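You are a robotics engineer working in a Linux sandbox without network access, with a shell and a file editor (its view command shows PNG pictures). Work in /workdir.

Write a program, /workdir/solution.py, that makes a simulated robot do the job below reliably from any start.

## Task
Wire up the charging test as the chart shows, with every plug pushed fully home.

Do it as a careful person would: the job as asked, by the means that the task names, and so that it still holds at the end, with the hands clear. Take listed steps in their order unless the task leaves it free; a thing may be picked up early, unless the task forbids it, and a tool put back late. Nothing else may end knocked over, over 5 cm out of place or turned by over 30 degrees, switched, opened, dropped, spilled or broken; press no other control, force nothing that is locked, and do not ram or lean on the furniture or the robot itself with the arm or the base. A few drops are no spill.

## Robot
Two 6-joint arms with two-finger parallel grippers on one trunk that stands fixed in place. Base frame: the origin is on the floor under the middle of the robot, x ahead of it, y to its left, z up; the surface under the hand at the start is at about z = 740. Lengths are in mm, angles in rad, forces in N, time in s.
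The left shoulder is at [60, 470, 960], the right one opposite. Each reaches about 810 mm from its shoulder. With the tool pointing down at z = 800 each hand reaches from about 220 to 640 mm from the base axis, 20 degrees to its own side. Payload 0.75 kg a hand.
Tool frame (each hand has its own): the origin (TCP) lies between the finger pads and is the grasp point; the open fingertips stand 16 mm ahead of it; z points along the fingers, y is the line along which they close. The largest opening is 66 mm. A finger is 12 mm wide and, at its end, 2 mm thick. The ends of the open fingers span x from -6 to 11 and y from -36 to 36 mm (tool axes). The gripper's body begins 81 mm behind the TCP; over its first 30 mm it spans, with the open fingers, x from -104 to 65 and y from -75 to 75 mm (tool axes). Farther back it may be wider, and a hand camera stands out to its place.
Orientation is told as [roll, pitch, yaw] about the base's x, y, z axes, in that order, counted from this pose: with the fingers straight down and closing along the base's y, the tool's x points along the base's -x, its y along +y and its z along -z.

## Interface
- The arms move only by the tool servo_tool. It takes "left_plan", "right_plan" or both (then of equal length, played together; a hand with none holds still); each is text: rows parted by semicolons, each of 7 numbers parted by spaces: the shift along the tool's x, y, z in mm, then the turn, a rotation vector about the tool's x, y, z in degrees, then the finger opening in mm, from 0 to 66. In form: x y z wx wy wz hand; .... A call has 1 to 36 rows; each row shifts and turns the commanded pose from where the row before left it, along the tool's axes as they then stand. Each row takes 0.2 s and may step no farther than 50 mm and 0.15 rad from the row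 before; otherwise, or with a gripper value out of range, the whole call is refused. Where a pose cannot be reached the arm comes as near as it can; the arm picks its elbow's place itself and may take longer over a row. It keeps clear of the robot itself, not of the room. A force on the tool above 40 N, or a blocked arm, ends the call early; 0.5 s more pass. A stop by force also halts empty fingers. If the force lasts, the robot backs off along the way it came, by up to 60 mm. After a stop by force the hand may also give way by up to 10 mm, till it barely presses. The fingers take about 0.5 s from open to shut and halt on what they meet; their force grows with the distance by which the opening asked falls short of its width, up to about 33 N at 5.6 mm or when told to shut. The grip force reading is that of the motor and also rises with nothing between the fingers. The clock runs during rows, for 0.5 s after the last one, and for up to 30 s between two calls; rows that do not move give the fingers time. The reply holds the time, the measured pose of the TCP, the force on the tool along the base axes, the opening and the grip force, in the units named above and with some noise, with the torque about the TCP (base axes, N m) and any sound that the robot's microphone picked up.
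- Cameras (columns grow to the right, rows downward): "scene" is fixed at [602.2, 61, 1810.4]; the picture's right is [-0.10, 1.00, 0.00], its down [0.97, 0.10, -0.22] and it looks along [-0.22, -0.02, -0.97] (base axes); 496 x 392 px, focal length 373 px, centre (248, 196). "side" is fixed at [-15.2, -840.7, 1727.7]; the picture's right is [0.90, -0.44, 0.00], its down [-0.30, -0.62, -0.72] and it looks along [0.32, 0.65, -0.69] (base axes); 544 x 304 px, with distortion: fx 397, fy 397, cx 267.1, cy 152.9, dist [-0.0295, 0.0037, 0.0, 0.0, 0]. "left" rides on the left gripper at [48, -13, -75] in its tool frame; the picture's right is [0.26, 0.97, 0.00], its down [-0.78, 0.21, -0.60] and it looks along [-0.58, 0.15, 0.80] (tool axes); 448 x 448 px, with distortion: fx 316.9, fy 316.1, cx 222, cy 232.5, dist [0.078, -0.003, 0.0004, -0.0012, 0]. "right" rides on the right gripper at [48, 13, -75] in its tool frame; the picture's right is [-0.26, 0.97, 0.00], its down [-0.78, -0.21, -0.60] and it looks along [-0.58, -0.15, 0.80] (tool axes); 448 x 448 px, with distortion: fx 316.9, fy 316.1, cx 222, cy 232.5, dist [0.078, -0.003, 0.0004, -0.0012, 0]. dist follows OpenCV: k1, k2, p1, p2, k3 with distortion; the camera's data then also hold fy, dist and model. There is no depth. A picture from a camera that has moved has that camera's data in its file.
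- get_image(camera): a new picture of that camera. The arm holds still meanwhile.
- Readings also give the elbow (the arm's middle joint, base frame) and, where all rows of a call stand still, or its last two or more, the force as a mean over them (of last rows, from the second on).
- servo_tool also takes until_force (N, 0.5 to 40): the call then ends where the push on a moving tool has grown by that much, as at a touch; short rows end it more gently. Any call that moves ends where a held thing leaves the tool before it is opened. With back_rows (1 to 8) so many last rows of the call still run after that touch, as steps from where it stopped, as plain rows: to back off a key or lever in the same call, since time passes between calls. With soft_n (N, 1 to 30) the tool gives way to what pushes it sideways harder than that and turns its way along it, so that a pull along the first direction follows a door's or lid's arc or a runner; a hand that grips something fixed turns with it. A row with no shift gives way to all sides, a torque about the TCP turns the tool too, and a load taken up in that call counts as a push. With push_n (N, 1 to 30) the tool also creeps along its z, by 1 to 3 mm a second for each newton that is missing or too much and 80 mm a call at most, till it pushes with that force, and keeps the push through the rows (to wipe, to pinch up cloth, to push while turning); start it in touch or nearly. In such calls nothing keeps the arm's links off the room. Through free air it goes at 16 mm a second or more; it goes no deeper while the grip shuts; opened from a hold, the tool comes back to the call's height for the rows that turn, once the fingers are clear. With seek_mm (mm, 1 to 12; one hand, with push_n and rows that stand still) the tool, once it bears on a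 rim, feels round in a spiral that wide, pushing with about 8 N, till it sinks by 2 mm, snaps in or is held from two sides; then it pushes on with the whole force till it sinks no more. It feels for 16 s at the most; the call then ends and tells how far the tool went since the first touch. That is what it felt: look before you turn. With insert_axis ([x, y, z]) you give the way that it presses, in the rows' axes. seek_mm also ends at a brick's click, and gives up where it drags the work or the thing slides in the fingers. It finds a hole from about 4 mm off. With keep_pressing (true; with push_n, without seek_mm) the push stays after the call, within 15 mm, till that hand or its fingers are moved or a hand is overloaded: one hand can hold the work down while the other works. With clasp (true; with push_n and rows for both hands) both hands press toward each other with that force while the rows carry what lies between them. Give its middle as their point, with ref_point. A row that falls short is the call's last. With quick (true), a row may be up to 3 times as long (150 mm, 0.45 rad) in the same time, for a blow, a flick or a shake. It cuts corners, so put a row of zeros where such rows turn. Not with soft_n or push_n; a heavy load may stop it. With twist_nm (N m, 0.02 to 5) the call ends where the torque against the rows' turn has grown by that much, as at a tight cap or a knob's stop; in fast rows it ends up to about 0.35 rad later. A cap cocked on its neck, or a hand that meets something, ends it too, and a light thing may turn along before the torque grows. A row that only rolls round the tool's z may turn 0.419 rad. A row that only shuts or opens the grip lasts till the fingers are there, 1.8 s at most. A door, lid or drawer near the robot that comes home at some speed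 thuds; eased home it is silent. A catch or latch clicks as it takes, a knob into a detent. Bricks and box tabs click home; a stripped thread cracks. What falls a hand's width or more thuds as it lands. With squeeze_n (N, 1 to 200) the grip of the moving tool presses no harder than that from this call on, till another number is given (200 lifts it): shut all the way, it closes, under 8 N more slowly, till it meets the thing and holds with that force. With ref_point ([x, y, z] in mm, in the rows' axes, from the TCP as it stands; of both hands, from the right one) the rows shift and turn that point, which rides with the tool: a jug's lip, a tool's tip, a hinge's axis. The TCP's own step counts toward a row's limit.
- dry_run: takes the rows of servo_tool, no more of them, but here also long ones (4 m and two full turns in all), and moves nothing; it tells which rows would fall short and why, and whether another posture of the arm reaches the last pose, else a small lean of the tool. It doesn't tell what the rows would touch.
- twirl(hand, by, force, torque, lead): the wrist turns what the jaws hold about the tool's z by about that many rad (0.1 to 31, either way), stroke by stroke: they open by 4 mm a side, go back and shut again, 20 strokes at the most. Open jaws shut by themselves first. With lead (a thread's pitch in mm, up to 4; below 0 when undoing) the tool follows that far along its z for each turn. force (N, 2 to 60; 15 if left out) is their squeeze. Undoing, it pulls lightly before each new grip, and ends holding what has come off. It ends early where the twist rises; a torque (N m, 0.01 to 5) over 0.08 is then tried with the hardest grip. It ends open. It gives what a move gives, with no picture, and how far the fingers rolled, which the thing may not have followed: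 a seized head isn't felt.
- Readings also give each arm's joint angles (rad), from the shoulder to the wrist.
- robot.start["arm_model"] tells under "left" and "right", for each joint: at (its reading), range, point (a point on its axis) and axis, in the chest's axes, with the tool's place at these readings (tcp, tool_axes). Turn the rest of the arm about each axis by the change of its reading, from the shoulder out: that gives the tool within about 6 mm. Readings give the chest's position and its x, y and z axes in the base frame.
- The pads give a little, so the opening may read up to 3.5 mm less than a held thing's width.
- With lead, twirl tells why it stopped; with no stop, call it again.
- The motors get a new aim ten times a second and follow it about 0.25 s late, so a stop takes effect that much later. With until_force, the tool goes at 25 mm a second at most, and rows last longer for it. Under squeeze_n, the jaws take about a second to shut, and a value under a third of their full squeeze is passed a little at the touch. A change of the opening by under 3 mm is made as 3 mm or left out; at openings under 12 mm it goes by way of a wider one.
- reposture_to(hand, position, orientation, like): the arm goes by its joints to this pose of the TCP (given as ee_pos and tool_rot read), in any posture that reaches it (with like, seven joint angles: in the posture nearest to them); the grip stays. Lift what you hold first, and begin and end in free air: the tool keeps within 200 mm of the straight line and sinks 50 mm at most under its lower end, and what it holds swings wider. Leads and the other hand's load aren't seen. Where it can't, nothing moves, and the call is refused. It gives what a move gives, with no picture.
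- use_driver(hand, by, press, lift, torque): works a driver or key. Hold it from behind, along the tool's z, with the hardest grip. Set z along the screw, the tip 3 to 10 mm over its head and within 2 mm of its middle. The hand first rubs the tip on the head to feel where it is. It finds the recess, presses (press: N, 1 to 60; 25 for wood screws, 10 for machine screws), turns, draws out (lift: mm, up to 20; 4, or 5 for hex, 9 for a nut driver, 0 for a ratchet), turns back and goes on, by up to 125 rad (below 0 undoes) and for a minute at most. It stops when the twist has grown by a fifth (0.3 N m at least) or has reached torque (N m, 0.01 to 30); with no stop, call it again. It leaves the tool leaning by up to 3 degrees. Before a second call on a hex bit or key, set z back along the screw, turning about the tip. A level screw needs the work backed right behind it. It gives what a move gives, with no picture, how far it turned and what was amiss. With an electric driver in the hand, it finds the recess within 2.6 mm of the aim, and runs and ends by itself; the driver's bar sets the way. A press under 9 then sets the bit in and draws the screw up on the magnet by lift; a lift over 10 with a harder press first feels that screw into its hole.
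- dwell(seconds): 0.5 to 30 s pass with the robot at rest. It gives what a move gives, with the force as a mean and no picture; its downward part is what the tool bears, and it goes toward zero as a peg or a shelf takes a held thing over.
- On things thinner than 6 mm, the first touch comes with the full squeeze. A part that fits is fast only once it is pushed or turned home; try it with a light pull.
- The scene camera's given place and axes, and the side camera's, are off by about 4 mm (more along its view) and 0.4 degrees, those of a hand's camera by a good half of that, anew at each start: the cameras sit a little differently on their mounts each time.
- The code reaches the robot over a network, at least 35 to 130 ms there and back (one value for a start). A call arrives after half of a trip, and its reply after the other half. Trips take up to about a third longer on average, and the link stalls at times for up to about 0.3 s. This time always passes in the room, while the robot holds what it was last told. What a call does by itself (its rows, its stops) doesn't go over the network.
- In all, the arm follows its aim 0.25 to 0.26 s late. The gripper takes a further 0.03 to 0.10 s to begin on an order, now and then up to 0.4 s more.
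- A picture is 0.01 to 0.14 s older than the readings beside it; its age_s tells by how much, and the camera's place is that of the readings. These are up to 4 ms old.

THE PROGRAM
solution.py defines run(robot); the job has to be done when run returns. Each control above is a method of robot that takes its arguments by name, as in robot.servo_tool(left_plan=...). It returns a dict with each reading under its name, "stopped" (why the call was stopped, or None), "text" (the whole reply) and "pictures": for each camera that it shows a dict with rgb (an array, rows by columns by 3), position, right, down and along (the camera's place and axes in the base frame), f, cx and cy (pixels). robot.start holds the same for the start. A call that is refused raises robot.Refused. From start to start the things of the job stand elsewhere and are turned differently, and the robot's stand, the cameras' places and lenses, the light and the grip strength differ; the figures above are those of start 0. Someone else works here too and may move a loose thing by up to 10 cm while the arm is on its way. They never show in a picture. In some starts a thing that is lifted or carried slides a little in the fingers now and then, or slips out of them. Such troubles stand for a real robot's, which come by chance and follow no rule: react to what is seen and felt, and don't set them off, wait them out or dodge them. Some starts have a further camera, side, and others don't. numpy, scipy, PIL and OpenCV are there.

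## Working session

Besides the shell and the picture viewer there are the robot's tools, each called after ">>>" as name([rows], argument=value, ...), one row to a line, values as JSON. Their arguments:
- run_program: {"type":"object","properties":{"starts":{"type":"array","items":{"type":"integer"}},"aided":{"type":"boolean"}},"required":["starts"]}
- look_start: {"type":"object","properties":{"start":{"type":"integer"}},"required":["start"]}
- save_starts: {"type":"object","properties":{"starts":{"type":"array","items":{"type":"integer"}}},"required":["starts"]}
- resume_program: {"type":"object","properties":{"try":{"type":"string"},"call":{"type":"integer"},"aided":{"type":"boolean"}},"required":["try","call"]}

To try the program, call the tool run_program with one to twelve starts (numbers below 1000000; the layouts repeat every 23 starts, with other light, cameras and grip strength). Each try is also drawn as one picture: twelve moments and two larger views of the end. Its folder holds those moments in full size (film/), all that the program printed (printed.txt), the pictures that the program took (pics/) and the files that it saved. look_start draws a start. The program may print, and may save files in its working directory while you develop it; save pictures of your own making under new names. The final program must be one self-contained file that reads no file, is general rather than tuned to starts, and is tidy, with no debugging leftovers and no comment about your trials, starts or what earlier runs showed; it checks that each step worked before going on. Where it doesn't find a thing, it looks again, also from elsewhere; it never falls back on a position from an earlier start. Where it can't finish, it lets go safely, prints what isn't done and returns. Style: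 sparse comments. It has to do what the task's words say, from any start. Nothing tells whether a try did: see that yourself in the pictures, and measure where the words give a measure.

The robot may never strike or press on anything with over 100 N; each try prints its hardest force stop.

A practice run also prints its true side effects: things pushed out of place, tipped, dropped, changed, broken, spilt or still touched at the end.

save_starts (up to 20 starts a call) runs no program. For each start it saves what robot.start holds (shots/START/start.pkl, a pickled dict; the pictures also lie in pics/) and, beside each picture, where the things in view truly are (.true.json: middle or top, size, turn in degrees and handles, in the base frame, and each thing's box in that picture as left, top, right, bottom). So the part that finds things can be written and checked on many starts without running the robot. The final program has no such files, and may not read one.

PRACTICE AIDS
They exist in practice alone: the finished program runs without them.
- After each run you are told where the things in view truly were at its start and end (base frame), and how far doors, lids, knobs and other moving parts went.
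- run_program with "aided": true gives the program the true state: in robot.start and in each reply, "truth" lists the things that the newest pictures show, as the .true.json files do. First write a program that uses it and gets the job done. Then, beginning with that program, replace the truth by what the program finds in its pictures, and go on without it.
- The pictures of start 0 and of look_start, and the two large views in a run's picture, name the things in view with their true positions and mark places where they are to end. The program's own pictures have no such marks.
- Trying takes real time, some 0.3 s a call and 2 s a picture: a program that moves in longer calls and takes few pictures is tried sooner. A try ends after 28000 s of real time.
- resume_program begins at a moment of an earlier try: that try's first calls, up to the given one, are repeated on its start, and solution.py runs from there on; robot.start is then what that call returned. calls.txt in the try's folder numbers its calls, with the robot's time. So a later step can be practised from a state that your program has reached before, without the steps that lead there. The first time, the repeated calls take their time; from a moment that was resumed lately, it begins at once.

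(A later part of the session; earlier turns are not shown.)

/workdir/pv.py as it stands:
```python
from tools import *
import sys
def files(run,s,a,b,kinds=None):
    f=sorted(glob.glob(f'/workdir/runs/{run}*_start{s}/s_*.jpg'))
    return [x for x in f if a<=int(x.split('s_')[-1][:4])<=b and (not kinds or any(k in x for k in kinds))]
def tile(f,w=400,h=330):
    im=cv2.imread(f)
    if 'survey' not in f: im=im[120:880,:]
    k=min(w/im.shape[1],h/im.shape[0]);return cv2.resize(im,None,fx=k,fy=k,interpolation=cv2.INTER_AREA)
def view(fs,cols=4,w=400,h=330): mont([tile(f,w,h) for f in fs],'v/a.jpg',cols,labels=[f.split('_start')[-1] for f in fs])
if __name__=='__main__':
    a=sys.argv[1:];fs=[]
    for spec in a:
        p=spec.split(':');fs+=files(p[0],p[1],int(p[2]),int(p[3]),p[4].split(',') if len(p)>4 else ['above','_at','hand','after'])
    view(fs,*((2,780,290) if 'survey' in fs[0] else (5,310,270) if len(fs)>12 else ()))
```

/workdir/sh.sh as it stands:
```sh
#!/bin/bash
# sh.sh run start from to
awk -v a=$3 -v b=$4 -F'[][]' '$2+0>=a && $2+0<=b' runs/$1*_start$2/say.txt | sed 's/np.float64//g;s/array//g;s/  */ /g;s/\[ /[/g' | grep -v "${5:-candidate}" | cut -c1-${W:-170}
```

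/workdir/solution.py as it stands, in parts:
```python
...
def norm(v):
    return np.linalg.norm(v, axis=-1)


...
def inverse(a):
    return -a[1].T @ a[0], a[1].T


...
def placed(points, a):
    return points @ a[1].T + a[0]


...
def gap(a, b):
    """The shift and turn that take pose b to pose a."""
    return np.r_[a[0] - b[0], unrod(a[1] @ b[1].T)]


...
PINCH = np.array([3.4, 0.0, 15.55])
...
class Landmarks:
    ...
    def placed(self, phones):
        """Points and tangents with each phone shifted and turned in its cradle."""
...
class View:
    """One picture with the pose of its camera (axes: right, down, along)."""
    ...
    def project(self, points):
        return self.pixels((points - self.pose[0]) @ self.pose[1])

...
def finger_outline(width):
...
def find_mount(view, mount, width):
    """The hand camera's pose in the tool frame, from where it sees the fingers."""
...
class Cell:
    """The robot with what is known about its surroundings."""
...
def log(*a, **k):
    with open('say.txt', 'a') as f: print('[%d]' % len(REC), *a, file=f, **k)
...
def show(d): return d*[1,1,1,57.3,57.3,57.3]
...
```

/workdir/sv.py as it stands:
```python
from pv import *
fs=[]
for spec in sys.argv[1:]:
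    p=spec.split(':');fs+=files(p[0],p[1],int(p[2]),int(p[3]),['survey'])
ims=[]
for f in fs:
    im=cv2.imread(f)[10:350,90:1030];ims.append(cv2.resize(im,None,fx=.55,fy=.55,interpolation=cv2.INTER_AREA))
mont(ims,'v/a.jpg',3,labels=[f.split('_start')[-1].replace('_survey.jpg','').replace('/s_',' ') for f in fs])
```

View /workdir/runs/029_start13/film.png

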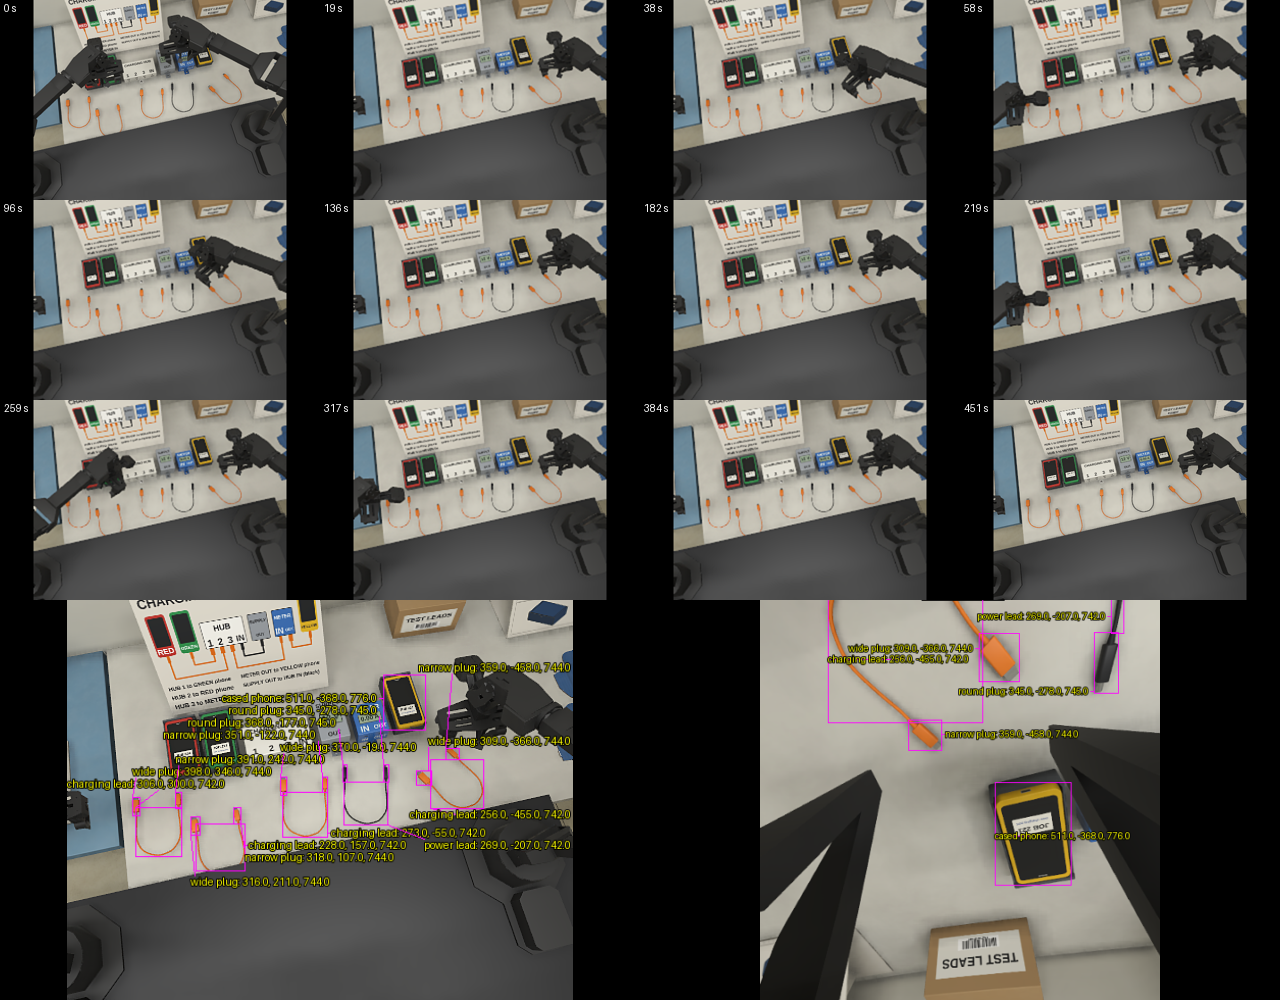

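```bash
cd /workdir && grep -h "mounts" runs/0[12]*/say.txt | sed 's/row.*//' | sort | uniq -c | sort -k4 | awk '{print $4,$5}' | tr '\n' ' ' | cut -c1-2500; ls shots | head -50; cat off.py | head -40
```

```text
[0.9014084507042254, 0.9305555555555556] [0.9166666666666666, 0.971830985915493] [0.9583333333333334, 0.7857142857142857] [0.9583333333333334, 0.9722222222222222] [0.9722222222222222, 0.9444444444444444] [0.9722222222222222, 0.9444444444444444] [0.9722222222222222, 0.9861111111111112] [0.9722222222222222, 1.0] [0.9722222222222222, 1.0] [0.9859154929577465, 0.9861111111111112] [0.9859154929577465, 1.0] [0.9861111111111112, 0.9305555555555556] [0.9861111111111112, 0.9583333333333334] [0.9861111111111112, 0.9861111111111112] [0.9861111111111112, 1.0] [0.9861111111111112, 1.0] [1.0, 0.9861111111111112] [1.0, 1.0] [1.0, 1.0] 
0
1
10
11
12
13
14
15
16
17
18
19
2
20
21
22
23
24
25
26
27
28
29
3
30
31
32
33
34
35
36
37
38
39
4
5
6
7
8
9
from rep import *
import time,re
class Refused(Exception): pass
def job_at(R,i):
    R.Refused=Refused
    idx=[];j=i
    while j>0:
        r=R.L[j]
        if r['pictures']:
            R.at(j);h=list(r['pictures'])[0];a=R.cell.arms[h]
            if a.width>60 and a.pose()[0][2]>190: idx.append(j)
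            elif idx: break
        j-=1
        if len(idx)>=8 or (idx and j<idx[-1]-8): break
    views=[seen(R,j) for j in idx[::-1]]
    R.at(i);R.cell.seated=set(R.L[i]['seated'])
    job=S.Job(R);job.cell=R.cell
    job.survey=S.Survey([S.Layer(v,R.cell.solids()) for v in views]);job.views=views
    return job
def cloudpic(job,plug,sur,way=None):
    im=mosaic(job.survey).copy();c=(plug.pose[0][:2]-S.Layer.CORNER).astype(int)
    K=2;im=cv2.resize(im,None,fx=K,fy=K,interpolation=cv2.INTER_CUBIC)
    f=lambda P:((P[:,:2]-S.Layer.CORNER+.5)[:,::-1]*K).astype(np.int32)
    o=np.argsort(sur.points[:,2]);im2=im.copy()
    for (u,v),z in zip(f(sur.points[o]),sur.points[o,2]): cv2.rectangle(im2,(u-1,v-1),(u+2,v+2),(int(255-z*4.5),int(z*4.5),0),-1)
    im=cv2.addWeighted(im,.55,im2,.45,0)
    cv2.polylines(im,[f(plug.cord[:45])],False,(0,0,255))
    if way:
        for sol in S.finger_solids(way.grasp.opening): cv2.polylines(im,[cv2.convexHull(f(S.placed(sol,way.grasp.tool())))],True,(255,0,255))
        cv2.polylines(im,[f(np.array([plug.pose[0],way.out[0],way.goal[0]]))],False,(0,160,0))
    im=cv2.copyMakeBorder(im,300,300,300,300,0)
    return np.ascontiguousarray(im[300+c[0]*K-190:300+c[0]*K+130,300+c[1]*K-190:300+c[1]*K+190][::-1,::-1])
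```

```bash
cd /workdir && cat > q24.py <<'EOF'
import pickle, sys, numpy as np, cv2
from solution import *
import solution
solution.log=lambda *a,**k: None
L=pickle.load(open('runs/%s/log.pkl'%sys.argv[1],'rb'))
st=L[0]
class R: start=st
cell=Cell(R)
ims=[]
for name,arm in cell.arms.items():
    v=View(st['pictures'][name])
    m,share=find_mount(v,arm.mount,arm.width)
    print(name,share,show(gap(m,arm.mount)),arm.width, v.focal)
    im=cv2.resize(v.rgb[...,::-1],None,fx=2,fy=2,interpolation=cv2.INTER_CUBIC)
    for pose,col in ((arm.mount,(0,0,255)),(m,(0,255,0))):
        v.pose=pose
        for u in v.project(finger_outline(arm.width)[0]): cv2.circle(im,tuple(int(x) for x in (u+.5)*2-.5),2,col,-1)
    ims.append(im)
cv2.imwrite('v/a.jpg',np.hstack(ims))
EOF
python3 q24.py 029_start13
```

```text
left 0.9583333333333334 [ 3.44 -1.35 -5.1  -0.05 -0.08 -0.03] 66.0 [316.9 316.1]
right 0.7857142857142857 [-1.7   2.71 10.05 -0.48 -0.05  1.22] 66.0 [316.9 316.1]
```

View /workdir/v/a.jpg

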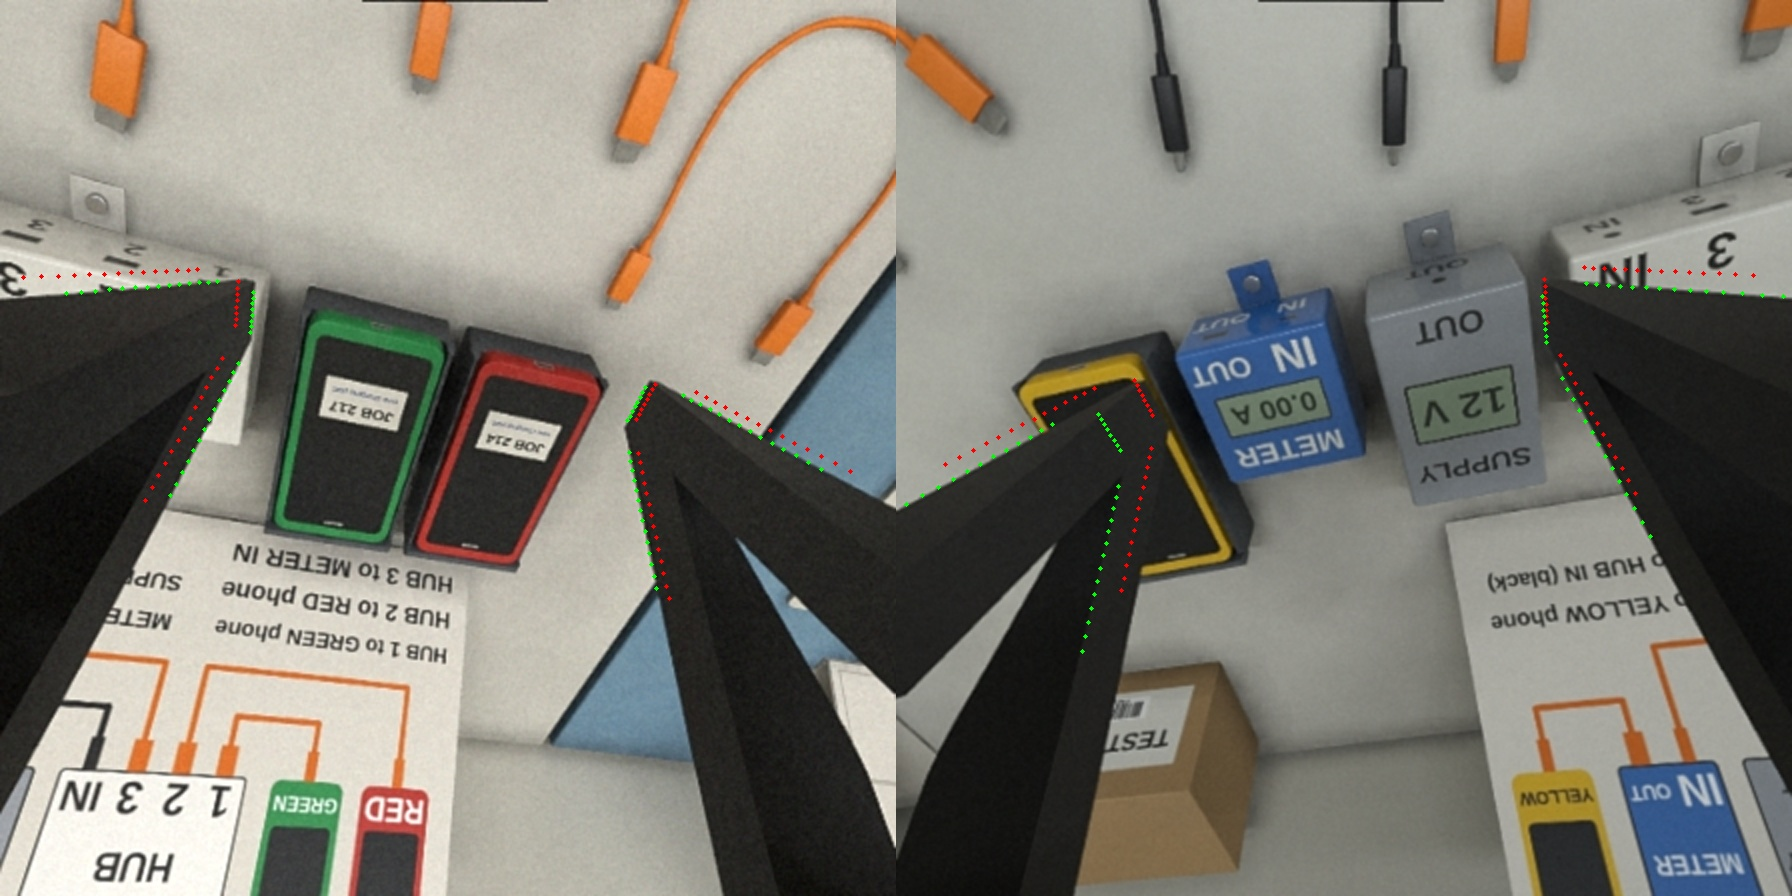

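```bash
cd /workdir && cat > q25.py <<'EOF'
import pickle, sys, glob, numpy as np, cv2
from solution import *
import solution
solution.log=lambda *a,**k: None
for d in sorted(glob.glob('runs/029*')+glob.glob('runs/027*')+glob.glob('runs/018*')):
    try: L=pickle.load(open(d+'/log.pkl','rb'))
    except Exception as e: print(d,e); continue
    st=L[0]
    class R: start=st
    cell=Cell(R)
    for name,arm in cell.arms.items():
        pics=[r['pictures'][name] for r in L[:22] if r['pictures'] and name in r['pictures']][:4]
        out=[];best=None
        fits=[]
        for p in pics:
            best=p['rgb'] if best is None else np.maximum(best,p['rgb'])
            v=View(dict(p,rgb=best))
            fits.append(find_mount(v,arm.mount,arm.width))
        ref=fits[-1][0]
        def tipshift(m):
            # where the tool point near the pinch appears
            return norm(placed(placed(PINCH,inverse(m)),ref)-PINCH)
        singles=[find_mount(View(p),arm.mount,arm.width) for p in pics[1:]]
        print(d[5:],name[0],np.round(show(gap(ref,arm.mount)),1),' cum',' '.join('%.2f/%.2f'%(tipshift(m),s) for m,s in fits),' single',' '.join('%.2f/%.2f'%(tipshift(m),s) for m,s in singles))
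EOF
python3 q25.py
```

```text
018_start10 l [ 0.5 -2.  -4.7  0.1  0.1 -0.2]  cum 0.01/0.97 0.01/1.00 0.00/1.00 0.00/1.00  single 0.01/1.00 0.10/0.89 0.02/0.89
018_start10 r [-1.3 -0.4 -0.4 -0.1 -0.1  0.1]  cum 0.03/1.00 0.01/1.00 0.01/1.00 0.00/1.00  single 0.01/0.96 0.05/0.97 0.06/0.90
018_start11 l [ 1.5 -0.9 -0.5 -0.   0.1 -0. ]  cum 0.03/0.99 0.01/1.00 0.00/1.00 0.00/1.00  single 0.01/1.00 0.07/0.89 0.05/0.85
018_start11 r [ 3.6  2.5  1.  -0.  -0.   0.1]  cum 0.02/0.96 0.01/1.00 0.00/1.00 0.00/1.00  single 0.01/1.00 0.05/1.00 0.02/0.93
018_start3 l [ 0.3 -0.1 -3.   0.1 -0.  -0.2]  cum 0.00/0.96 0.02/1.00 0.00/1.00 0.00/1.00  single 0.03/1.00 0.15/0.88 0.05/0.85
018_start3 r [ 0.3 -0.6 -2.2  0.1  0.  -0. ]  cum 0.02/0.97 0.01/1.00 0.00/1.00 0.00/1.00  single 0.01/1.00 0.03/0.97 0.02/0.93
018_start8 l [-3.7  1.7  0.3 -0.1 -0.   0. ]  cum 0.01/0.90 0.01/1.00 0.01/1.00 0.00/1.00  single 0.01/1.00 0.09/0.87 0.02/0.93
018_start8 r [ 2.2  1.   0.7  0.  -0.   0.2]  cum 0.01/0.93 0.01/0.97 0.01/1.00 0.00/1.00  single 0.02/0.96 0.04/0.96 0.02/0.92
027_start0 l [ 0.1 -0.4  3.3  0.1  0.  -0. ]  cum 0.00/0.99 0.01/1.00 0.00/1.00 0.00/1.00  single 0.02/0.99 0.04/0.89 0.01/0.85
027_start0 r [-0.5 -2.3  2.6  0.   0.   0.1]  cum 0.04/1.00 0.03/1.00 0.00/1.00 0.00/1.00  single 0.03/0.96 0.05/0.99 0.13/0.94
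027_start10 l [ 0.5 -2.  -4.7  0.1  0.1 -0.2]  cum 0.01/0.97 0.01/1.00 0.00/1.00 0.00/1.00  single 0.00/1.00 0.08/0.88 0.03/0.83
027_start10 r [-1.3 -0.4 -0.4 -0.1 -0.1  0.1]  cum 0.02/1.00 0.02/1.00 0.01/1.00 0.00/1.00  single 0.01/0.97 0.07/0.97 0.06/0.93
027_start11 l [ 1.5 -0.9 -0.6 -0.   0.1 -0. ]  cum 0.02/0.99 0.01/1.00 0.00/1.00 0.00/1.00  single 0.02/1.00 0.11/0.88 0.05/0.85
027_start11 r [ 3.6  2.5  1.  -0.  -0.   0.1]  cum 0.02/0.96 0.01/1.00 0.00/1.00 0.00/1.00  single 0.02/1.00 0.03/0.97 0.02/0.92
027_start19 l [ 0.1 -1.1 -1.  -0.1  0.2 -0.2]  cum 0.02/0.99 0.01/1.00 0.01/1.00 0.00/1.00  single 0.02/1.00 0.15/0.90 0.02/0.83
027_start19 r [ 2.5 -0.1  2.4 -0.  -0.  -0.1]  cum 0.05/1.00 0.01/1.00 0.02/1.00 0.00/1.00  single 0.05/0.97 0.07/0.96 0.03/0.93
027_start3 l [ 0.3 -0.1 -3.   0.1 -0.  -0.2]  cum 0.01/0.96 0.04/1.00 0.01/1.00 0.00/1.00  single 0.04/1.00 0.13/0.90 0.04/0.93
027_start3 r [ 0.3 -0.6 -2.2  0.1  0.  -0. ]  cum 0.02/0.97 0.02/1.00 0.00/1.00 0.00/1.00  single 0.01/1.00 0.03/0.99 0.01/0.93
027_start8 l [-3.7  1.7  0.3 -0.1 -0.   0. ]  cum 0.02/0.90 0.01/1.00 0.01/1.00 0.00/1.00  single 0.01/1.00 0.06/0.83 0.02/0.89
027_start8 r [ 2.2  1.   0.7  0.  -0.   0.2]  cum 0.01/0.93 0.01/0.97 0.01/1.00 0.00/1.00  single 0.02/0.96 0.04/1.00 0.04/0.97
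029_start1 l [-0.9 -0.5  3.5  0.  -0.1 -0.2]  cum 0.02/0.99 0.01/1.00 0.01/1.00 0.00/1.00  single 0.02/0.99 0.06/0.93 0.05/0.83
029_start1 r [ 2.2 -0.2  2.  -0.1 -0.1  0.3]  cum 0.05/1.00 0.02/1.00 0.01/1.00 0.00/1.00  single 0.02/1.00 0.02/0.96 0.03/0.93
029_start10 l [ 0.4 -2.  -4.7  0.1  0.1 -0.2]  cum 0.01/0.97 0.00/1.00 0.00/1.00 0.00/1.00  single 0.00/1.00 0.08/0.92 0.00/0.85
029_start10 r [-1.4 -0.4 -0.4 -0.  -0.   0.1]  cum 0.01/1.00 0.02/1.00 0.01/1.00 0.00/1.00  single 0.01/0.97 0.05/0.97 0.07/0.94
029_start13 l [ 3.4 -1.3 -5.2 -0.  -0.1 -0. ]  cum 0.05/0.96 0.03/1.00 0.00/1.00 0.00/1.00  single 0.05/1.00 0.07/0.90 0.04/0.83
029_start13 r [ 3.2  0.  -2.9  0.1 -0.1  0. ]  cum 14.10/0.79 0.03/1.00 0.01/1.00 0.00/1.00  single 0.01/0.97 0.01/0.99 0.04/0.93
029_start2 l [ 0.5 -0.6 -3.  -0.1 -0.   0. ]  cum 0.04/0.97 0.03/1.00 0.02/1.00 0.00/1.00  single 0.03/1.00 0.07/0.92 0.03/0.82
029_start2 r [-0.6  0.8  2.4 -0.1 -0.   0.1]  cum 0.02/0.94 0.00/1.00 0.00/1.00 0.00/1.00  single 0.02/0.99 0.03/0.99 0.03/0.94
029_start4 l [-0.5  2.6 -3.8  0.  -0.1 -0.2]  cum 0.03/0.99 0.01/1.00 0.00/1.00 0.00/1.00  single 0.01/1.00 0.08/0.89 0.06/0.89
029_start4 r [ 1.4  0.4 -1.5  0.1 -0.   0.1]  cum 0.02/0.99 0.01/1.00 0.00/1.00 0.00/1.00  single 0.01/0.99 0.01/0.99 0.01/0.97
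029_start5 l [-0.8 -0.7 -1.8 -0.2  0.   0.3]  cum 0.02/0.99 0.03/1.00 0.01/1.00 0.00/1.00  single 0.03/1.00 0.01/0.92 0.01/0.89
029_start5 r [ 1.7 -0.6  0.1 -0.   0.1  0.2]  cum 0.07/0.93 0.05/0.99 0.00/1.00 0.00/1.00  single 0.05/0.99 0.03/0.99 0.05/0.96
029_start6 l [-2.3 -0.7  1.9  0.2  0.1 -0.3]  cum 0.03/0.99 0.01/1.00 0.00/1.00 0.00/1.00  single 0.01/0.99 0.16/0.90 0.04/0.85
029_start6 r [-3.2  0.3  5.8  0.1  0.2  0. ]  cum 0.01/1.00 0.01/1.00 0.02/0.99 0.00/1.00  single 0.01/1.00 0.04/0.93 0.05/0.91
029_start7 l [ 1.3  0.6 -2.5 -0.  -0.   0. ]  cum 0.02/1.00 0.01/1.00 0.01/1.00 0.00/1.00  single 0.00/1.00 0.19/0.88 0.10/0.82
029_start7 r [-0.7  1.9  2.5  0.1  0.  -0.2]  cum 0.02/1.00 0.02/1.00 0.01/1.00 0.00/1.00  single 0.03/1.00 0.04/0.97 0.03/0.94
```

```bash
cd /workdir && for s in 1 2 4 5 6 7 10; do echo "== $s"; grep absorb runs/029_start$s/say.txt | awk '{print $1,substr($3,1,1),$5,$9}' | tr '\n' ';' | cut -c1-900; echo; done; W=190 ./sh.sh 029 2 280 450 "hand\|press\|touch\|lined" | head -70
```

```text
== 1
[87] r 144 0.69;[89] r 108 0.64;[178] r 347 0.63;[184] r 483 0.69;[231] r 483 0.68;[244] r 23 0.00;[249] r 220 0.60;[251] r 164 0.65;[265] r 855 0.67;[267] r 483 0.68;[356] r 854 0.66;[358] r 483 0.69;[391] l 583 0.69;[422] l 303 0.59;[424] l 976 0.65;[426] l 581 0.63;[433] r 862 0.66;[435] r 858 0.66;[437] r 483 0.68;

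== 2
[30] r 51 0.65;[47] r 38 0.45;[112] r 51 0.65;[195] r 50 0.46;[206] r 29 0.55;[213] r 41 0.20;[239] r 53 0.51;[242] r 188 0.63;[250] r 111 0.50;[269] r 319 0.59;[277] r 873 0.68;[279] r 483 0.67;[281] r 53 0.53;[327] r 721 0.69;[331] r 109 0.40;[333] r 546 0.64;[391] r 706 0.70;[395] r 105 0.44;[397] r 546 0.64;[460] r 700 0.67;[464] r 104 0.41;[466] r 546 0.65;[504] l 308 0.59;[507] r 584 0.64;[509] r 704 0.64;[523] l 64 0.00;[553] l 313 0.63;[555] l 427 0.66;[557] l 70 0.64;[560] r 585 0.64;[562] r 693 0.65;[566] r 104 0.42;[568] r 554 0.65;

== 4
[30] r 21 0.48;[51] r 89 0.28;[97] r 214 0.68;[261] r 858 0.70;[281] r 179 0.63;[283] r 124 0.66;[311] r 748 0.69;[315] r 21 0.24;[357] r 474 0.67;[361] r 235 0.58;[372] l 23 0.35;[448] r 703 0.70;[450] r 477 0.67;[454] r 232 0.57;[485] l 283 0.53;[490] r 538 0.67;[492] r 708 0.67;[494] r 333 0.57;[507] l 80 0.00;[526] l 516 0.68;[530] l 355 0.68;[537] r 558 0.66;[539] r 713 0.66;[541] r 483 0.68;[545] r 239 0.59;

== 5
[84] r 169 0.65;[86] r 113 0.66;[132] r 63 0.43;[173] r 33 0.48;[302] l 221 0.62;[309] r 858 0.69;[320] l 145 0.51;[320] l 138 0.55;[329] l 681 0.68;[337] r 853 0.70;[355] r 165 0.69;[368] r 351 0.55;[370] r 862 0.65;[372] r 483 0.65;[379] l 915 0.69;[425] l 911 0.68;[456] l 272 0.68;[458] l 684 0.69;[460] l 920 0.64;[466] r 861 0.64;[468] r 483 0.65;[528] l 299 0.54;[530] l 678 0.63;[532] l 938 0.63;[534] l 159 0.56;[542] l 63 0.38;[560] l 684 0.64;[562] l 917 0.59;[568] r 852 0.63;[570] r 483 0.65;

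== 6
[124] r 66 0.68;[144] r 314 0.70;[193] l 623 0.68;[232] r 753 0.70;[237] r 222 0.50;[243] r 140 0.56;[250] r 155 0.66;[260] r 303 0.55;[264] r 789 0.69;[266] r 663 0.68;[268] r 744 0.66;[273] l 633 0.67;[308] l 624 0.65;[310] l 593 0.70;[338] l 256 0.64;[340] l 634 0.62;[342] l 605 0.66;[349] r 797 0.69;[351] r 668 0.68;[353] r 750 0.66;[383] l 326 0.56;[385] l 646 0.57;[387] l 590 0.60;[390] r 803 0.65;[393] l 124 0.56;[401] l 40 0.53;[421] l 627 0.56;[423] l 610 0.60;[430] r 797 0.64;[432] r 666 0.67;[434] r 753 0.67;

== 7
[88] r 117 0.67;[153] r 401 0.55;[171] r 181 0.67;[182] r 354 0.66;[241] l 136 0.52;[248] l 53 0.30;[282] l 582 0.68;[332] l 341 0.62;[336] l 562 0.69;[338] l 630 0.64;[344] l 38 0.63;[354] l 55 0.15;[376] l 555 0.68;[378] l 625 0.63;[382] l 93 0.68;[418] r 327 0.69;[422] r 854 0.68;[427] l 663 0.68;[429] l 554 0.62;[446] r 200 0.59;[448] r 151 0.68;[460] r 849 0.64;[462] r 676 0.68;[467] l 669 0.64;[469] l 548 0.61;[471] l 628 0.59;[475] l 93 0.68;

== 10
[46] r 91 0.58;[80] r 54 0.00;[87] r 175 0.69;[163] r 69 0.61;[185] r 895 0.67;[191] r 364 0.69;[241] r 924 0.67;[243] r 869 0.69;[247] r 364 0.69;[250] r 161 0.55;[256] r 165 0.48;[263] r 146 0.70;[274] r 303 0.54;[280] r 920 0.64;[282] r 872 0.64;[284] r 458 0.66;[286] r 364 0.62;[301] l 59 0.10;[339] r 125 0.69;[353] r 237 0.65;[355] r 617 0.65;[357] r 896 0.60;[359] r 874 0.65;[361] r 456 0.66;[363] r 364 0.62;[397] r 636 0.65;[399] r 898 0.60;[401] r 870 0.64;[403] r 457 0.67;[405] r 364 0.61;[407] r 252 0.47;[416] r 195 0.42;[422] r 65 0.69;[435] r 241 0.51;[437] r 647 0.60;[439] r 906 0.57;[442] l 81 0.63;[448] l 37 0.68;[478] l 385 0.68;[485] r 630 0.60;[487] r 908 0.57;[489] r 869 0.63;[491] r 458 0.67;[493] r 365 0.61;

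[281] absorb right n 53 blur 1.3 share 0.53
[288] gap HUB 3 1.00 0.97 out -0.1 skew 1 [0.39 0.15]
[288] gap HUB IN 0.96 0.92 out -0.2 skew 1 [0.36 0. ]
[288] gap METER IN 0.84 0.96 out 0.7 skew 1 [-0.23 0.05]
[288] gap METER OUT 0.92 0.97 out 0.6 skew 1 [0.56 0.07]
[288] gap SUPPLY OUT 1.00 0.90 out -0.2 skew 0 [-0.07 0.03]
[288] gap YELLOW phone 1.00 0.81 out -0.4 skew 0 [0.28 0.05]
[288] candidate [-23. 292.] 350 [(0.96, np.True_), (0.61, np.True_)]
[288] candidate [-38. 189.] 350 [(0.71, np.False_), (0.98, np.True_)]
[288] candidate [-114. 276.] 340 [(0.64, np.False_), (0.83, np.True_)]
[288] candidate [-80. 375.] 340 [(0.84, np.True_), (0.5, np.True_)]
[288] candidate [-37. -330.] 0 [(0.42, np.False_), (0.45, np.False_)]
[288] candidate [-37. -241.] 0 [(0.35, np.False_), (0.34, np.True_)]
[288] candidate [-100. -331.] 180 [(0.19, np.False_), (0.2, np.False_)]
[288] candidate [-37. -6.] 20 [(0.25, np.False_), (0.24, np.False_)]
[288] candidate [-120. -323.] 160 [(0.21, np.False_), (0.22, np.False_)]
[288] candidate [-85. -34.] 220 [(0.26, np.False_), (0.25, np.True_)]
[288] candidate [-142. -271.] 90 [(0.21, np.False_), (0.23, np.False_)]
[288] candidate [-160. 260.] 90 [(0.16, np.False_), (0.19, np.False_)]
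[288] candidate [-110. -126.] 110 [(0.24, np.False_), (0.3, np.False_)]
[288] candidate [-48. -8.] 30 [(0.28, np.False_), (0.45, np.False_)]
[288] candidate [-142. -289.] 110 [(0.34, np.False_), (0.24, np.False_)]
[288] candidate [-60. -14.] 200 [(0.36, np.False_), (0.37, np.False_)]
[288] candidate [-40. -194.] 340 [(0.0, np.True_), (0.0, np.True_)]
[288] candidate [-79. -236.] 0 [(0.2, np.False_), (0.34, np.True_)]
[288] lead (([-25., 293.]), -7, 0.96) (([-38., 189.]), -9, 0.98) cost -2 margin 77
[288] lead (([-81., 375.]), -20, 0.84) (([-114., 276.]), -20, 0.83) cost 7 margin 68
[288] plan [(1.2, 292, 'HUB 1'), (2.2, 375, 'HUB 1'), (4.3, 292, 'HUB 2'), (5.6, 375, 'HUB 2')]
[288] option direct HUB 1 [-24.95 292.69 4.15] 1.0
[288] option direct GREEN phone [-37.95 189. 3.85] 1.0
[288] ===== HUB 1 [-21. 80. 36.] 0.0 cost 1.0 (([-159., 3., 4.]), -56) [([-89. , 189. , 377.5]), ([-121. , -20. , 377.5]), ([-52., 80., 40.])]
[288] pick left wide [-24.95 292.69 4.15] -7 (40, 0, -2, 7, 0) mess 0.0 cost 0.0 out [0. 0. 0.] [0.73 0.17 2.21 -1.21 0.4 1.71]
[290] above 0.98 True [1.85 -0.22 -0.71 -0.81 0.29 -0.55]
[294] at miss 1.4 share 0.86 [-0.34 -0.17 0.26 -0.32 -0.31 -0.74] [0.62 -0.67 0.91 0.02 -0.46 -0.03] [-1.9 1.5 3.5]
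[295] width 15.8 17.0
[302] rolled 0.78 [-0.06 -0. 0.04 -0.31 -0.12 0.1 ]
[304] rolled 0.83 [-0.01 0.15 0.13 -0.45 0.52 -0.63]
[309] tap aim [0. 0.32 0.4 ]
[312] REPLY None ['heard: snap']
[316] gap HUB 1 0.97 0.92 out -0.8 skew 1 [-0.72 0.44]
[316] SEATED HUB 1
[323] gap HUB 1 0.98 0.98 out 0.1 skew 1 [-0.97 0.06]
[323] gap HUB 3 0.93 0.96 out -0.0 skew 1 [0.46 0.15]
[323] gap HUB IN 0.96 0.90 out -0.2 skew 1 [0.32 0. ]
[323] candidate [-102. 264.] 50 [(0.94, np.True_), (0.61, np.True_)]
[323] candidate [-167. -6.] 300 [(0.4, np.True_), (0.95, np.True_)]
[323] candidate [-141. 1.] 300 [(0.49, np.False_), (0.97, np.True_)]
[323] candidate [-203. 88.] 90 [(0.48, np.False_), (0.49, np.False_)]
[323] candidate [-108. -125.] 270 [(0.39, np.False_), (0.45, np.False_)]
[323] candidate [-36. -6.] 20 [(0.19, np.False_), (0.24, np.False_)]
[323] candidate [-204. 71.] 270 [(0.3, np.False_), (0.4, np.False_)]
[323] candidate [-33. 89.] 350 [(0.34, np.True_), (0.11, np.True_)]
[323] candidate [-50. -9.] 190 [(0.45, np.False_), (0.53, np.False_)]
[323] candidate [-62. -15.] 200 [(0.36, np.False_), (0.38, np.False_)]
[323] candidate [-85. -34.] 220 [(0.26, np.False_), (0.24, np.True_)]
[323] candidate [-197. 103.] 220 [(0.36, np.False_), (0.34, np.True_)]
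[323] candidate [-56. 93.] 330 [(0.08, np.False_), (0.18, np.False_)]
[323] candidate [-162. 123.] 20 [(0.37, np.False_), (0.4, np.False_)]
[323] candidate [-83. 109.] 150 [(0.3, np.False_), (0.34, np.False_)]
[323] candidate [-183. 116.] 200 [(0.18, np.False_), (0.19, np.False_)]
[323] candidate [-209. 135.] 90 [(0.24, np.False_), (0.25, np.False_)]
[323] candidate [-100. -59.] 240 [(0.38, np.False_), (0.19, np.False_)]
[323] lead ('HUB 1', 0, 1.0) (([-167., -6.]), -59, 0.95) cost -51 margin 4
[323] lead (([-104., 262.]), 48, 0.94) (([-141., 2.]), -55, 0.97) cost 8 margin 4
[323] TROUBLE no plug was found that can be taken
[323] stations 1720 [('right', ([-280, -360, 200])), ('left', ([-220, 160, 200])), ('right', ([-100, -360, 200])), ('left', ([-220, 400, 200])), ('right', ([-160, 40, 200])), ('right', ([-28
[327] absorb right n 721 blur 1.2 share 0.69
[331] absorb right n 109 blur 1.5 share 0.40
[333] absorb right n 546 blur 1.2 share 0.64
[340] gap HUB 1 1.00 0.97 out -0.1 skew 1 [-0.85 0.13]
```

```bash
cd /workdir && python3 sv.py 029:2:300:420
```

```text
(no output)
```

View /workdir/v/a.jpg

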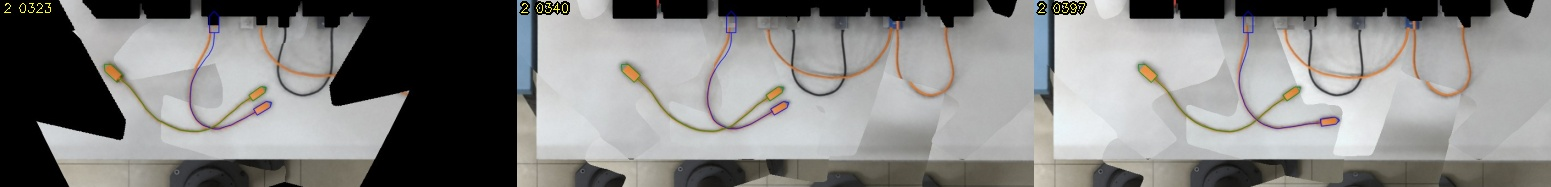

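```bash
cd /workdir && W=190 ./sh.sh 029 4 315 395 "candidate\|absorb\|gap\|option" | head -60; python3 sv.py 029:4:300:440
```

```text
[324] lead (([-148., 179.]), 30, 0.97) (([-96., 90.]), 27, 0.98) cost -0 margin 75
[324] lead (([-62., 243.]), -12, 0.97) (([-85., 142.]), -13, 1.0) cost -2 margin 77
[324] plan [(0.5, 178, 'HUB 1'), (1.2, 242, 'HUB 1'), (3.9, 242, 'HUB 2'), (6.2, 178, 'HUB 2')]
[324] ===== HUB 1 [-21. 80. 36.] 0.0 cost 1.8 (([-186. , -26.75, 4. ]), -69) [([-93.08, 124.25, 377.5 ]), ([-155.08, -72.83, 377.5 ]), ([-52., 80., 40.])]
[324] pick left wide [-62.16 242.74 4.44] -12 (40, 0, -2, 7, 0) mess 0.0 cost 0.2 out [0. 0. 0.] [0.78 0.26 2.08 -1.14 0.38 1.56]
[326] above 0.95 True [0.63 -0.32 -0.62 0.62 0.39 -0.48]
[334] at miss 1.9 share 0.93 [-0.48 0.14 0.17 -0.12 -0.24 -0.07] [-0.72 -1.43 1.04 -0.12 -0.07 -0.16] [-4. 1.7 3.3]
[335] width 16.0 17.0
[336] hand 0.96 [-0.38 0.39 0.53 -0.08 -0.41 -0.84] w 16.0
[338] REPLY stopped in row 9 (left hand): the held thing left the tool; the commanded pose is now the measured one ['heard: thud', 'stopped in row 9 (left hand): the held thing left the tool
[338] TROUBLE the plug slipped out of the fingers
[340] stations 1626 [('right', ([-100, -80, 200])), ('right', ([-220, -240, 200])), ('right', ([-280, 40, 200])), ('left', ([-100, 320, 200])), ('right', ([-160, -400, 200])), ('left', ([-22
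[361] lead (([-144., 185.]), 29, 0.79) (([-96., 91.]), 30, 1.0) cost 2 margin 73
[361] lead (([-98., 209.]), -49, 0.87) (([-84., 135.]), -29, 0.98) cost 9 margin 66
[361] plan [(1.2, 185, 'HUB 1'), (1.6, 208, 'HUB 1'), (4.0, 208, 'HUB 2'), (6.1, 185, 'HUB 2')]
[361] ===== GREEN phone [-19.41 163.08 35.8 ] -0.0 cost 2.7 (([-157.39, 269.85, 4.5 ]), 56) [([-75. , 208.52, 355. ]), ([-105.39, 298.1 , 355. ]), ([-50.41, 163.08, 40. ])]
[361] pick left narrow [-84.47 135.24 3.89] -29 (32, 0, -2, 7, 0) mess 0.1 cost 1.2 out [0. 0. 0.] [0.87 0.4 1.76 2.7 -0.48 -2.42]
[365] above 0.98 True [0.94 -0.43 -0.31 0.66 -0.7 1.2 ]
[370] at miss 0.9 share 0.86 [0.11 0.08 0.01 0.07 -0.31 -0.43] [-0.29 0.62 0.61 -0.06 -0.23 -0.11] [-1.4 0.5 5.4]
[371] width 11.9 13.0
[372] hand 0.89 [0.19 0.38 0.39 -0.12 -0.08 -0.56] w 11.9
[378] hand 0.89 [-0.29 0.01 -0.27 -0.05 -1.49 -0.01] w 11.9
[380] hand 1.00 [0.05 -0.07 0.07 -0.08 0.68 0.08] w 11.9
[383] lined [-3.22 0.08 -0.25]
[384] touch 2 [0.77 -1.2 -0.55] [-6.2 5.3 0.9]
[384] tap aim [0. 0.42 0.4 ]
[385] press 10 [3.77 -0.05 0.98] [-13. 2. 1.2]
[386] press 15 [4.85 0.17 0.76] [-14.1 -0.4 -0.3]
[387] REPLY None ['heard: snap']
[387] press 19 [8.73 0.73 2.49] [-22.4 1.5 0.6]
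[391] SEATED GREEN phone
```

View /workdir/v/a.jpg

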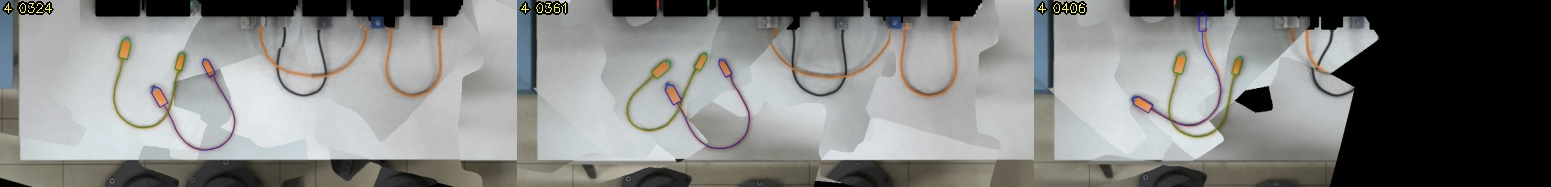

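```bash
cd /workdir && W=170 ./sh.sh 029 5 125 340 "candidate\|absorb\|gap\|option\|lead\|plan\|lined" | head -190
```

```text
[130] at miss 1.5 share 0.96 [-0.31 -0.05 0.4 0.33 -0.06 0.58] [0.52 0.11 1.41 0.07 -0.03 -0.12] [-2.1 -6.8 3.3]
[131] width 9.9 11.0
[132] hand 1.00 [0.1 -0.19 0.39 -0.19 -0.02 -0.11] w 9.9
[138] hand 1.00 [-0.01 0.05 0.02 -0.05 -0.25 -0.02] w 9.9
[144] touch 2 [0.88 -1.12 0.95] [-6.2 -8.7 1.7]
[144] tap aim [0. -1.13 0.4 ]
[145] press 10 [2.2 -2.32 1.03] [-8.8 1.1 0. ]
[146] press 15 [2.1 -1.75 0.95] [-14.8 2.9 0.8]
[147] press 19 [2.84 -0.39 0.63] [-17. -0.4 -3.3]
[148] REPLY stopped in row 3 (right hand): the arm was blocked; the commanded pose is now the measured one ['stopped in row 3 (right hand): the arm was blocked; the comma
[148] press 23 [6.59 -0.53 1.31] [-3.3 -7.3 0.9]
[150] hand 0.61 [-0.18 -0.01 -0.51 0.07 1.95 0.15] w 9.9
[150] wide 0.59 [-0.55 -0.02 -0.38 0.68 2.27 0.17]
[154] touch 1.7 [-2.69 1.84 0.44] [-11.6 -15. 5. ]
[154] tap aim [5.29 -1.55 -0.78]
[155] press 10 [4.74 0.64 -0.04] [-10.6 -3.2 -0.5]
[156] press 15 [6.71 0.83 0.02] [-16.4 -7.2 0.8]
[157] REPLY None ['heard: snap']
[157] press 19 [11.45 1.16 -0.06] [-18.6 -2.8 -2. ]
[161] SEATED HUB IN
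[170] ===== SUPPLY OUT [-21. -119.85 36. ] 0.0 cost 0.0 None [([-137.03, -170.46, 150. ]), ([-52. , -119.85, 150. ])]
[170] pick right round [-137.03 -170.46 5.47] -49 (40, 0, -2, 7, 0) mess 0.0 cost 0.0 out [0. 0. 0.] [1.21 0.7 1.3 -0.66 1.56 2.15]
[173] above 0.86 True [1.59 -1.86 -0.66 -1.58 1.76 0.27]
[181] at miss 1.7 share 0.98 [0.48 -0.42 0.16 0.06 -0.04 0.13] [-1.3 0.66 0.86 0.02 0.25 -0.04] [-0.5 1.7 1.9]
[182] width 9.9 11.0
[183] hand 1.00 [-0.1 -0.35 0.72 -0.02 -0.08 0.08] w 9.9
[188] hand 0.94 [0.07 0.21 0.06 0.13 0.03 0.47] w 9.9
[194] touch 2 [0.07 -0.92 -1.07] [-4.1 -5.9 2.3]
[194] tap aim [0. -1.17 0.4 ]
[195] press 10 [3.33 -3.27 -0.66] [-16.8 -7.5 4.3]
[196] press 15 [3.33 -2.9 -0.8 ] [-20.6 -4.5 5.1]
[197] press 19 [3.44 -2.72 -0.79] [-26.8 -8.6 4.2]
[200] hand 1.00 [0.03 0.13 0. 0.01 0.03 0.22] w 9.9
[206] touch 1.7 [-0.32 3. -0.57] [-4.8 -6.8 2. ]
[206] tap aim [2.14 -1.33 -0.1 ]
[207] press 10 [5.6 0.75 -0.66] [-8.4 -2.1 -0.3]
[208] press 15 [8.17 1.08 -0.78] [-15.7 -2. 1.9]
[209] REPLY None ['heard: snap']
[209] press 19 [12.72 1.21 -0.95] [-21. -5.6 0.5]
[213] SEATED SUPPLY OUT
[228] ===== HUB 3 [-21. 0.05 36. ] 0.0 cost 1.8 (([-186. , -136.45, 4. ]), -69) [([-93.08, 9.38, 377.5 ]), ([-155.08, -187.78, 377.5 ]), ([-52. , 0.05, 40. ])]
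[228] pick left wide [-73.07 133.15 4.26] -9 (40, 0, -2, 7, 0) mess 0.1 cost 0.5 out [0. 0. 0.] [0.93 0.19 2.18 -1.13 0.52 1.78]
[230] above 0.95 True [1.07 -0.66 -0.5 -0.34 0.56 0.6 ]
[235] at miss 1.6 share 0.76 [-0.93 -0.65 0.53 0.03 -0.11 -0.6 ] [0.43 -1.42 0.23 -0.34 -0.39 0.05] [3.3 -4.3 2.6]
[236] width 16.0 17.0
[237] hand 0.77 [0.51 0.31 1.75 1.04 -0.34 1.42] w 16.0
[237] rolled 0.92 [0.19 0.21 1.15 0.93 -3.39 0.88]
[243] hand 0.92 [-0.08 0.2 -0. 0.09 -0.04 -0.16] w 16.0
[245] hand 0.96 [-0.03 -0.06 -0.04 -0.1 -0.26 0.07] w 16.0
[249] touch 2 [1.35 -3. 0.65] [-4. 5. 1.6]
[250] touch 4.5 [1.44 -3.74 -0.19] [-5.4 5. 1.9]
[250] tap aim [0. 0.33 0.4 ]
[251] press 10 [1.62 -3.91 -0.12] [-17.2 8.7 3.4]
[252] press 15 [1.83 -3.92 -0.33] [-24.5 10.6 5.4]
[253] press 19 [1.94 -3.94 -0.32] [-29.4 13. 4.7]
[256] hand 0.92 [0.05 -0.07 0.08 -0.04 0.52 -0.01] w 16.0
[260] touch 1.7 [0.8 -2.67 1.29] [-3.5 5. 0.9]
[260] tap aim [0.64 0.37 0.22]
[261] press 10 [1.79 -3.2 1.39] [-15.9 5.1 3.9]
[262] press 15 [1.89 -3.26 1.3 ] [-22.2 7.5 3.7]
[263] press 19 [2.09 -3.34 1.2 ] [-25.5 6.2 3. ]
[264] rock 0.06 [1.94 -3.43 0.94] [-25.3 9.4 3. ] [3.36 -0.36 -0.13]
[265] rock 0.12 [2.09 -3.37 0.55] [-26.6 9.8 1.6] [6.63 -0.01 -0.11]
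[266] rock -0.06 [2.08 -4.28 -0.37] [-13.8 -7.6 -3.7] [-2.83 -0.15 -0.28]
[267] rock -0.12 [2.05 -4.7 -0.6 ] [-18. -5.3 -1.8] [-6. -0.3 -0.58]
[270] hand 1.00 [-0.01 -0.05 -0. -0.06 0.11 0. ] w 16.0
[274] touch 1.7 [0.27 -0.88 -0.65] [-5. 6.6 2.2]
[274] tap aim [0.72 0.38 1.2 ]
[275] press 10 [2. -1.48 0.17] [-11.4 1.9 1.4]
[276] press 15 [2.05 -1.61 -0.05] [-22. 6.7 3.2]
[277] press 19 [2.15 -1.59 -0.07] [-25.9 8.2 2.9]
[280] hand 0.92 [-0.1 -0.06 -0.11 -0.09 -0.66 0.09] w 16.0
[282] touch 1.7 [0.89 -1.63 -0.61] [-4.7 4.9 2. ]
[282] tap aim [0.79 0.38 -0.82]
[283] press 10 [2.01 -1.88 -2.03] [-18.2 7.6 3.2]
[284] press 15 [2.18 -2.08 -2.16] [-25.1 11.5 3.9]
[285] press 19 [2.28 -2.14 -2.26] [-25.4 7.6 4. ]
[286] rock 0.06 [1.85 -2.27 -1.87] [-26.2 8.7 2.3] [3.58 -0.38 -0.27]
[287] rock 0.12 [1.74 -2.19 -1.77] [-25.9 8.5 3.1] [7.15 -0.12 -0.15]
[288] rock -0.06 [1.92 -3.12 -2.47] [-14.5 -7.5 -2.9] [-2.67 -0.3 -0.47]
[289] rock -0.12 [2.02 -2.88 -2.28] [-16.3 -5.6 -2.1] [-6.05 -0.46 -0.35]
[292] hand 0.96 [0.05 0.03 0.19 -0.04 -1.05 -0.04] w 16.0
[295] touch 1.7 [0.79 -0.5 -0.57] [-5.6 6.6 1.6]
[295] tap aim [0.76 1.57 0.19]
[296] press 10 [5.44 0.6 -0.42] [-9.9 -0.1 0.2]
[297] press 15 [6.55 0.8 -0.84] [-15.9 2.3 0.3]
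[298] REPLY None ['heard: snap']
[298] press 19 [10.76 0.74 -0.82] [-20.7 3.2 1.9]
[302] SEATED HUB 3
[309] STAGE METER IN [-160. -30. 3.65] 0.0 cost 10.8 None [([-53.13, 271.36, 62. ]), ([-160., -30., 150.])]
[309] pick left narrow [-53.13 271.36 3.65] -25 (10, 0, -2, 7, 0) mess 0.0 cost 2.4 out [0. 0. 0.] [0.36 0.19 1.99 0.03 0.8 -0.02]
[312] above 0.82 True [0.12 -0.51 -0.21 1.62 -0.8 0.4 ]
[318] at miss 1.9 share 0.95 [0.06 0.17 -0.42 0.09 -0.09 -0.36] [-1.29 -0.68 1.18 -0.23 0.1 -0.4 ] [0.6 -1.2 -0.8]
[319] width 11.8 13.0
[320] hand 1.00 [0.17 0.21 0.41 0.49 -0.36 -0.08] w 11.8
[320] PHONE 2 58 -17.510584228157196 -0.34579189226972973 3.4111951431628946
[329] PHONE 2 89 17.244569744041126 -9.257466630119358 29.628616671939348
```

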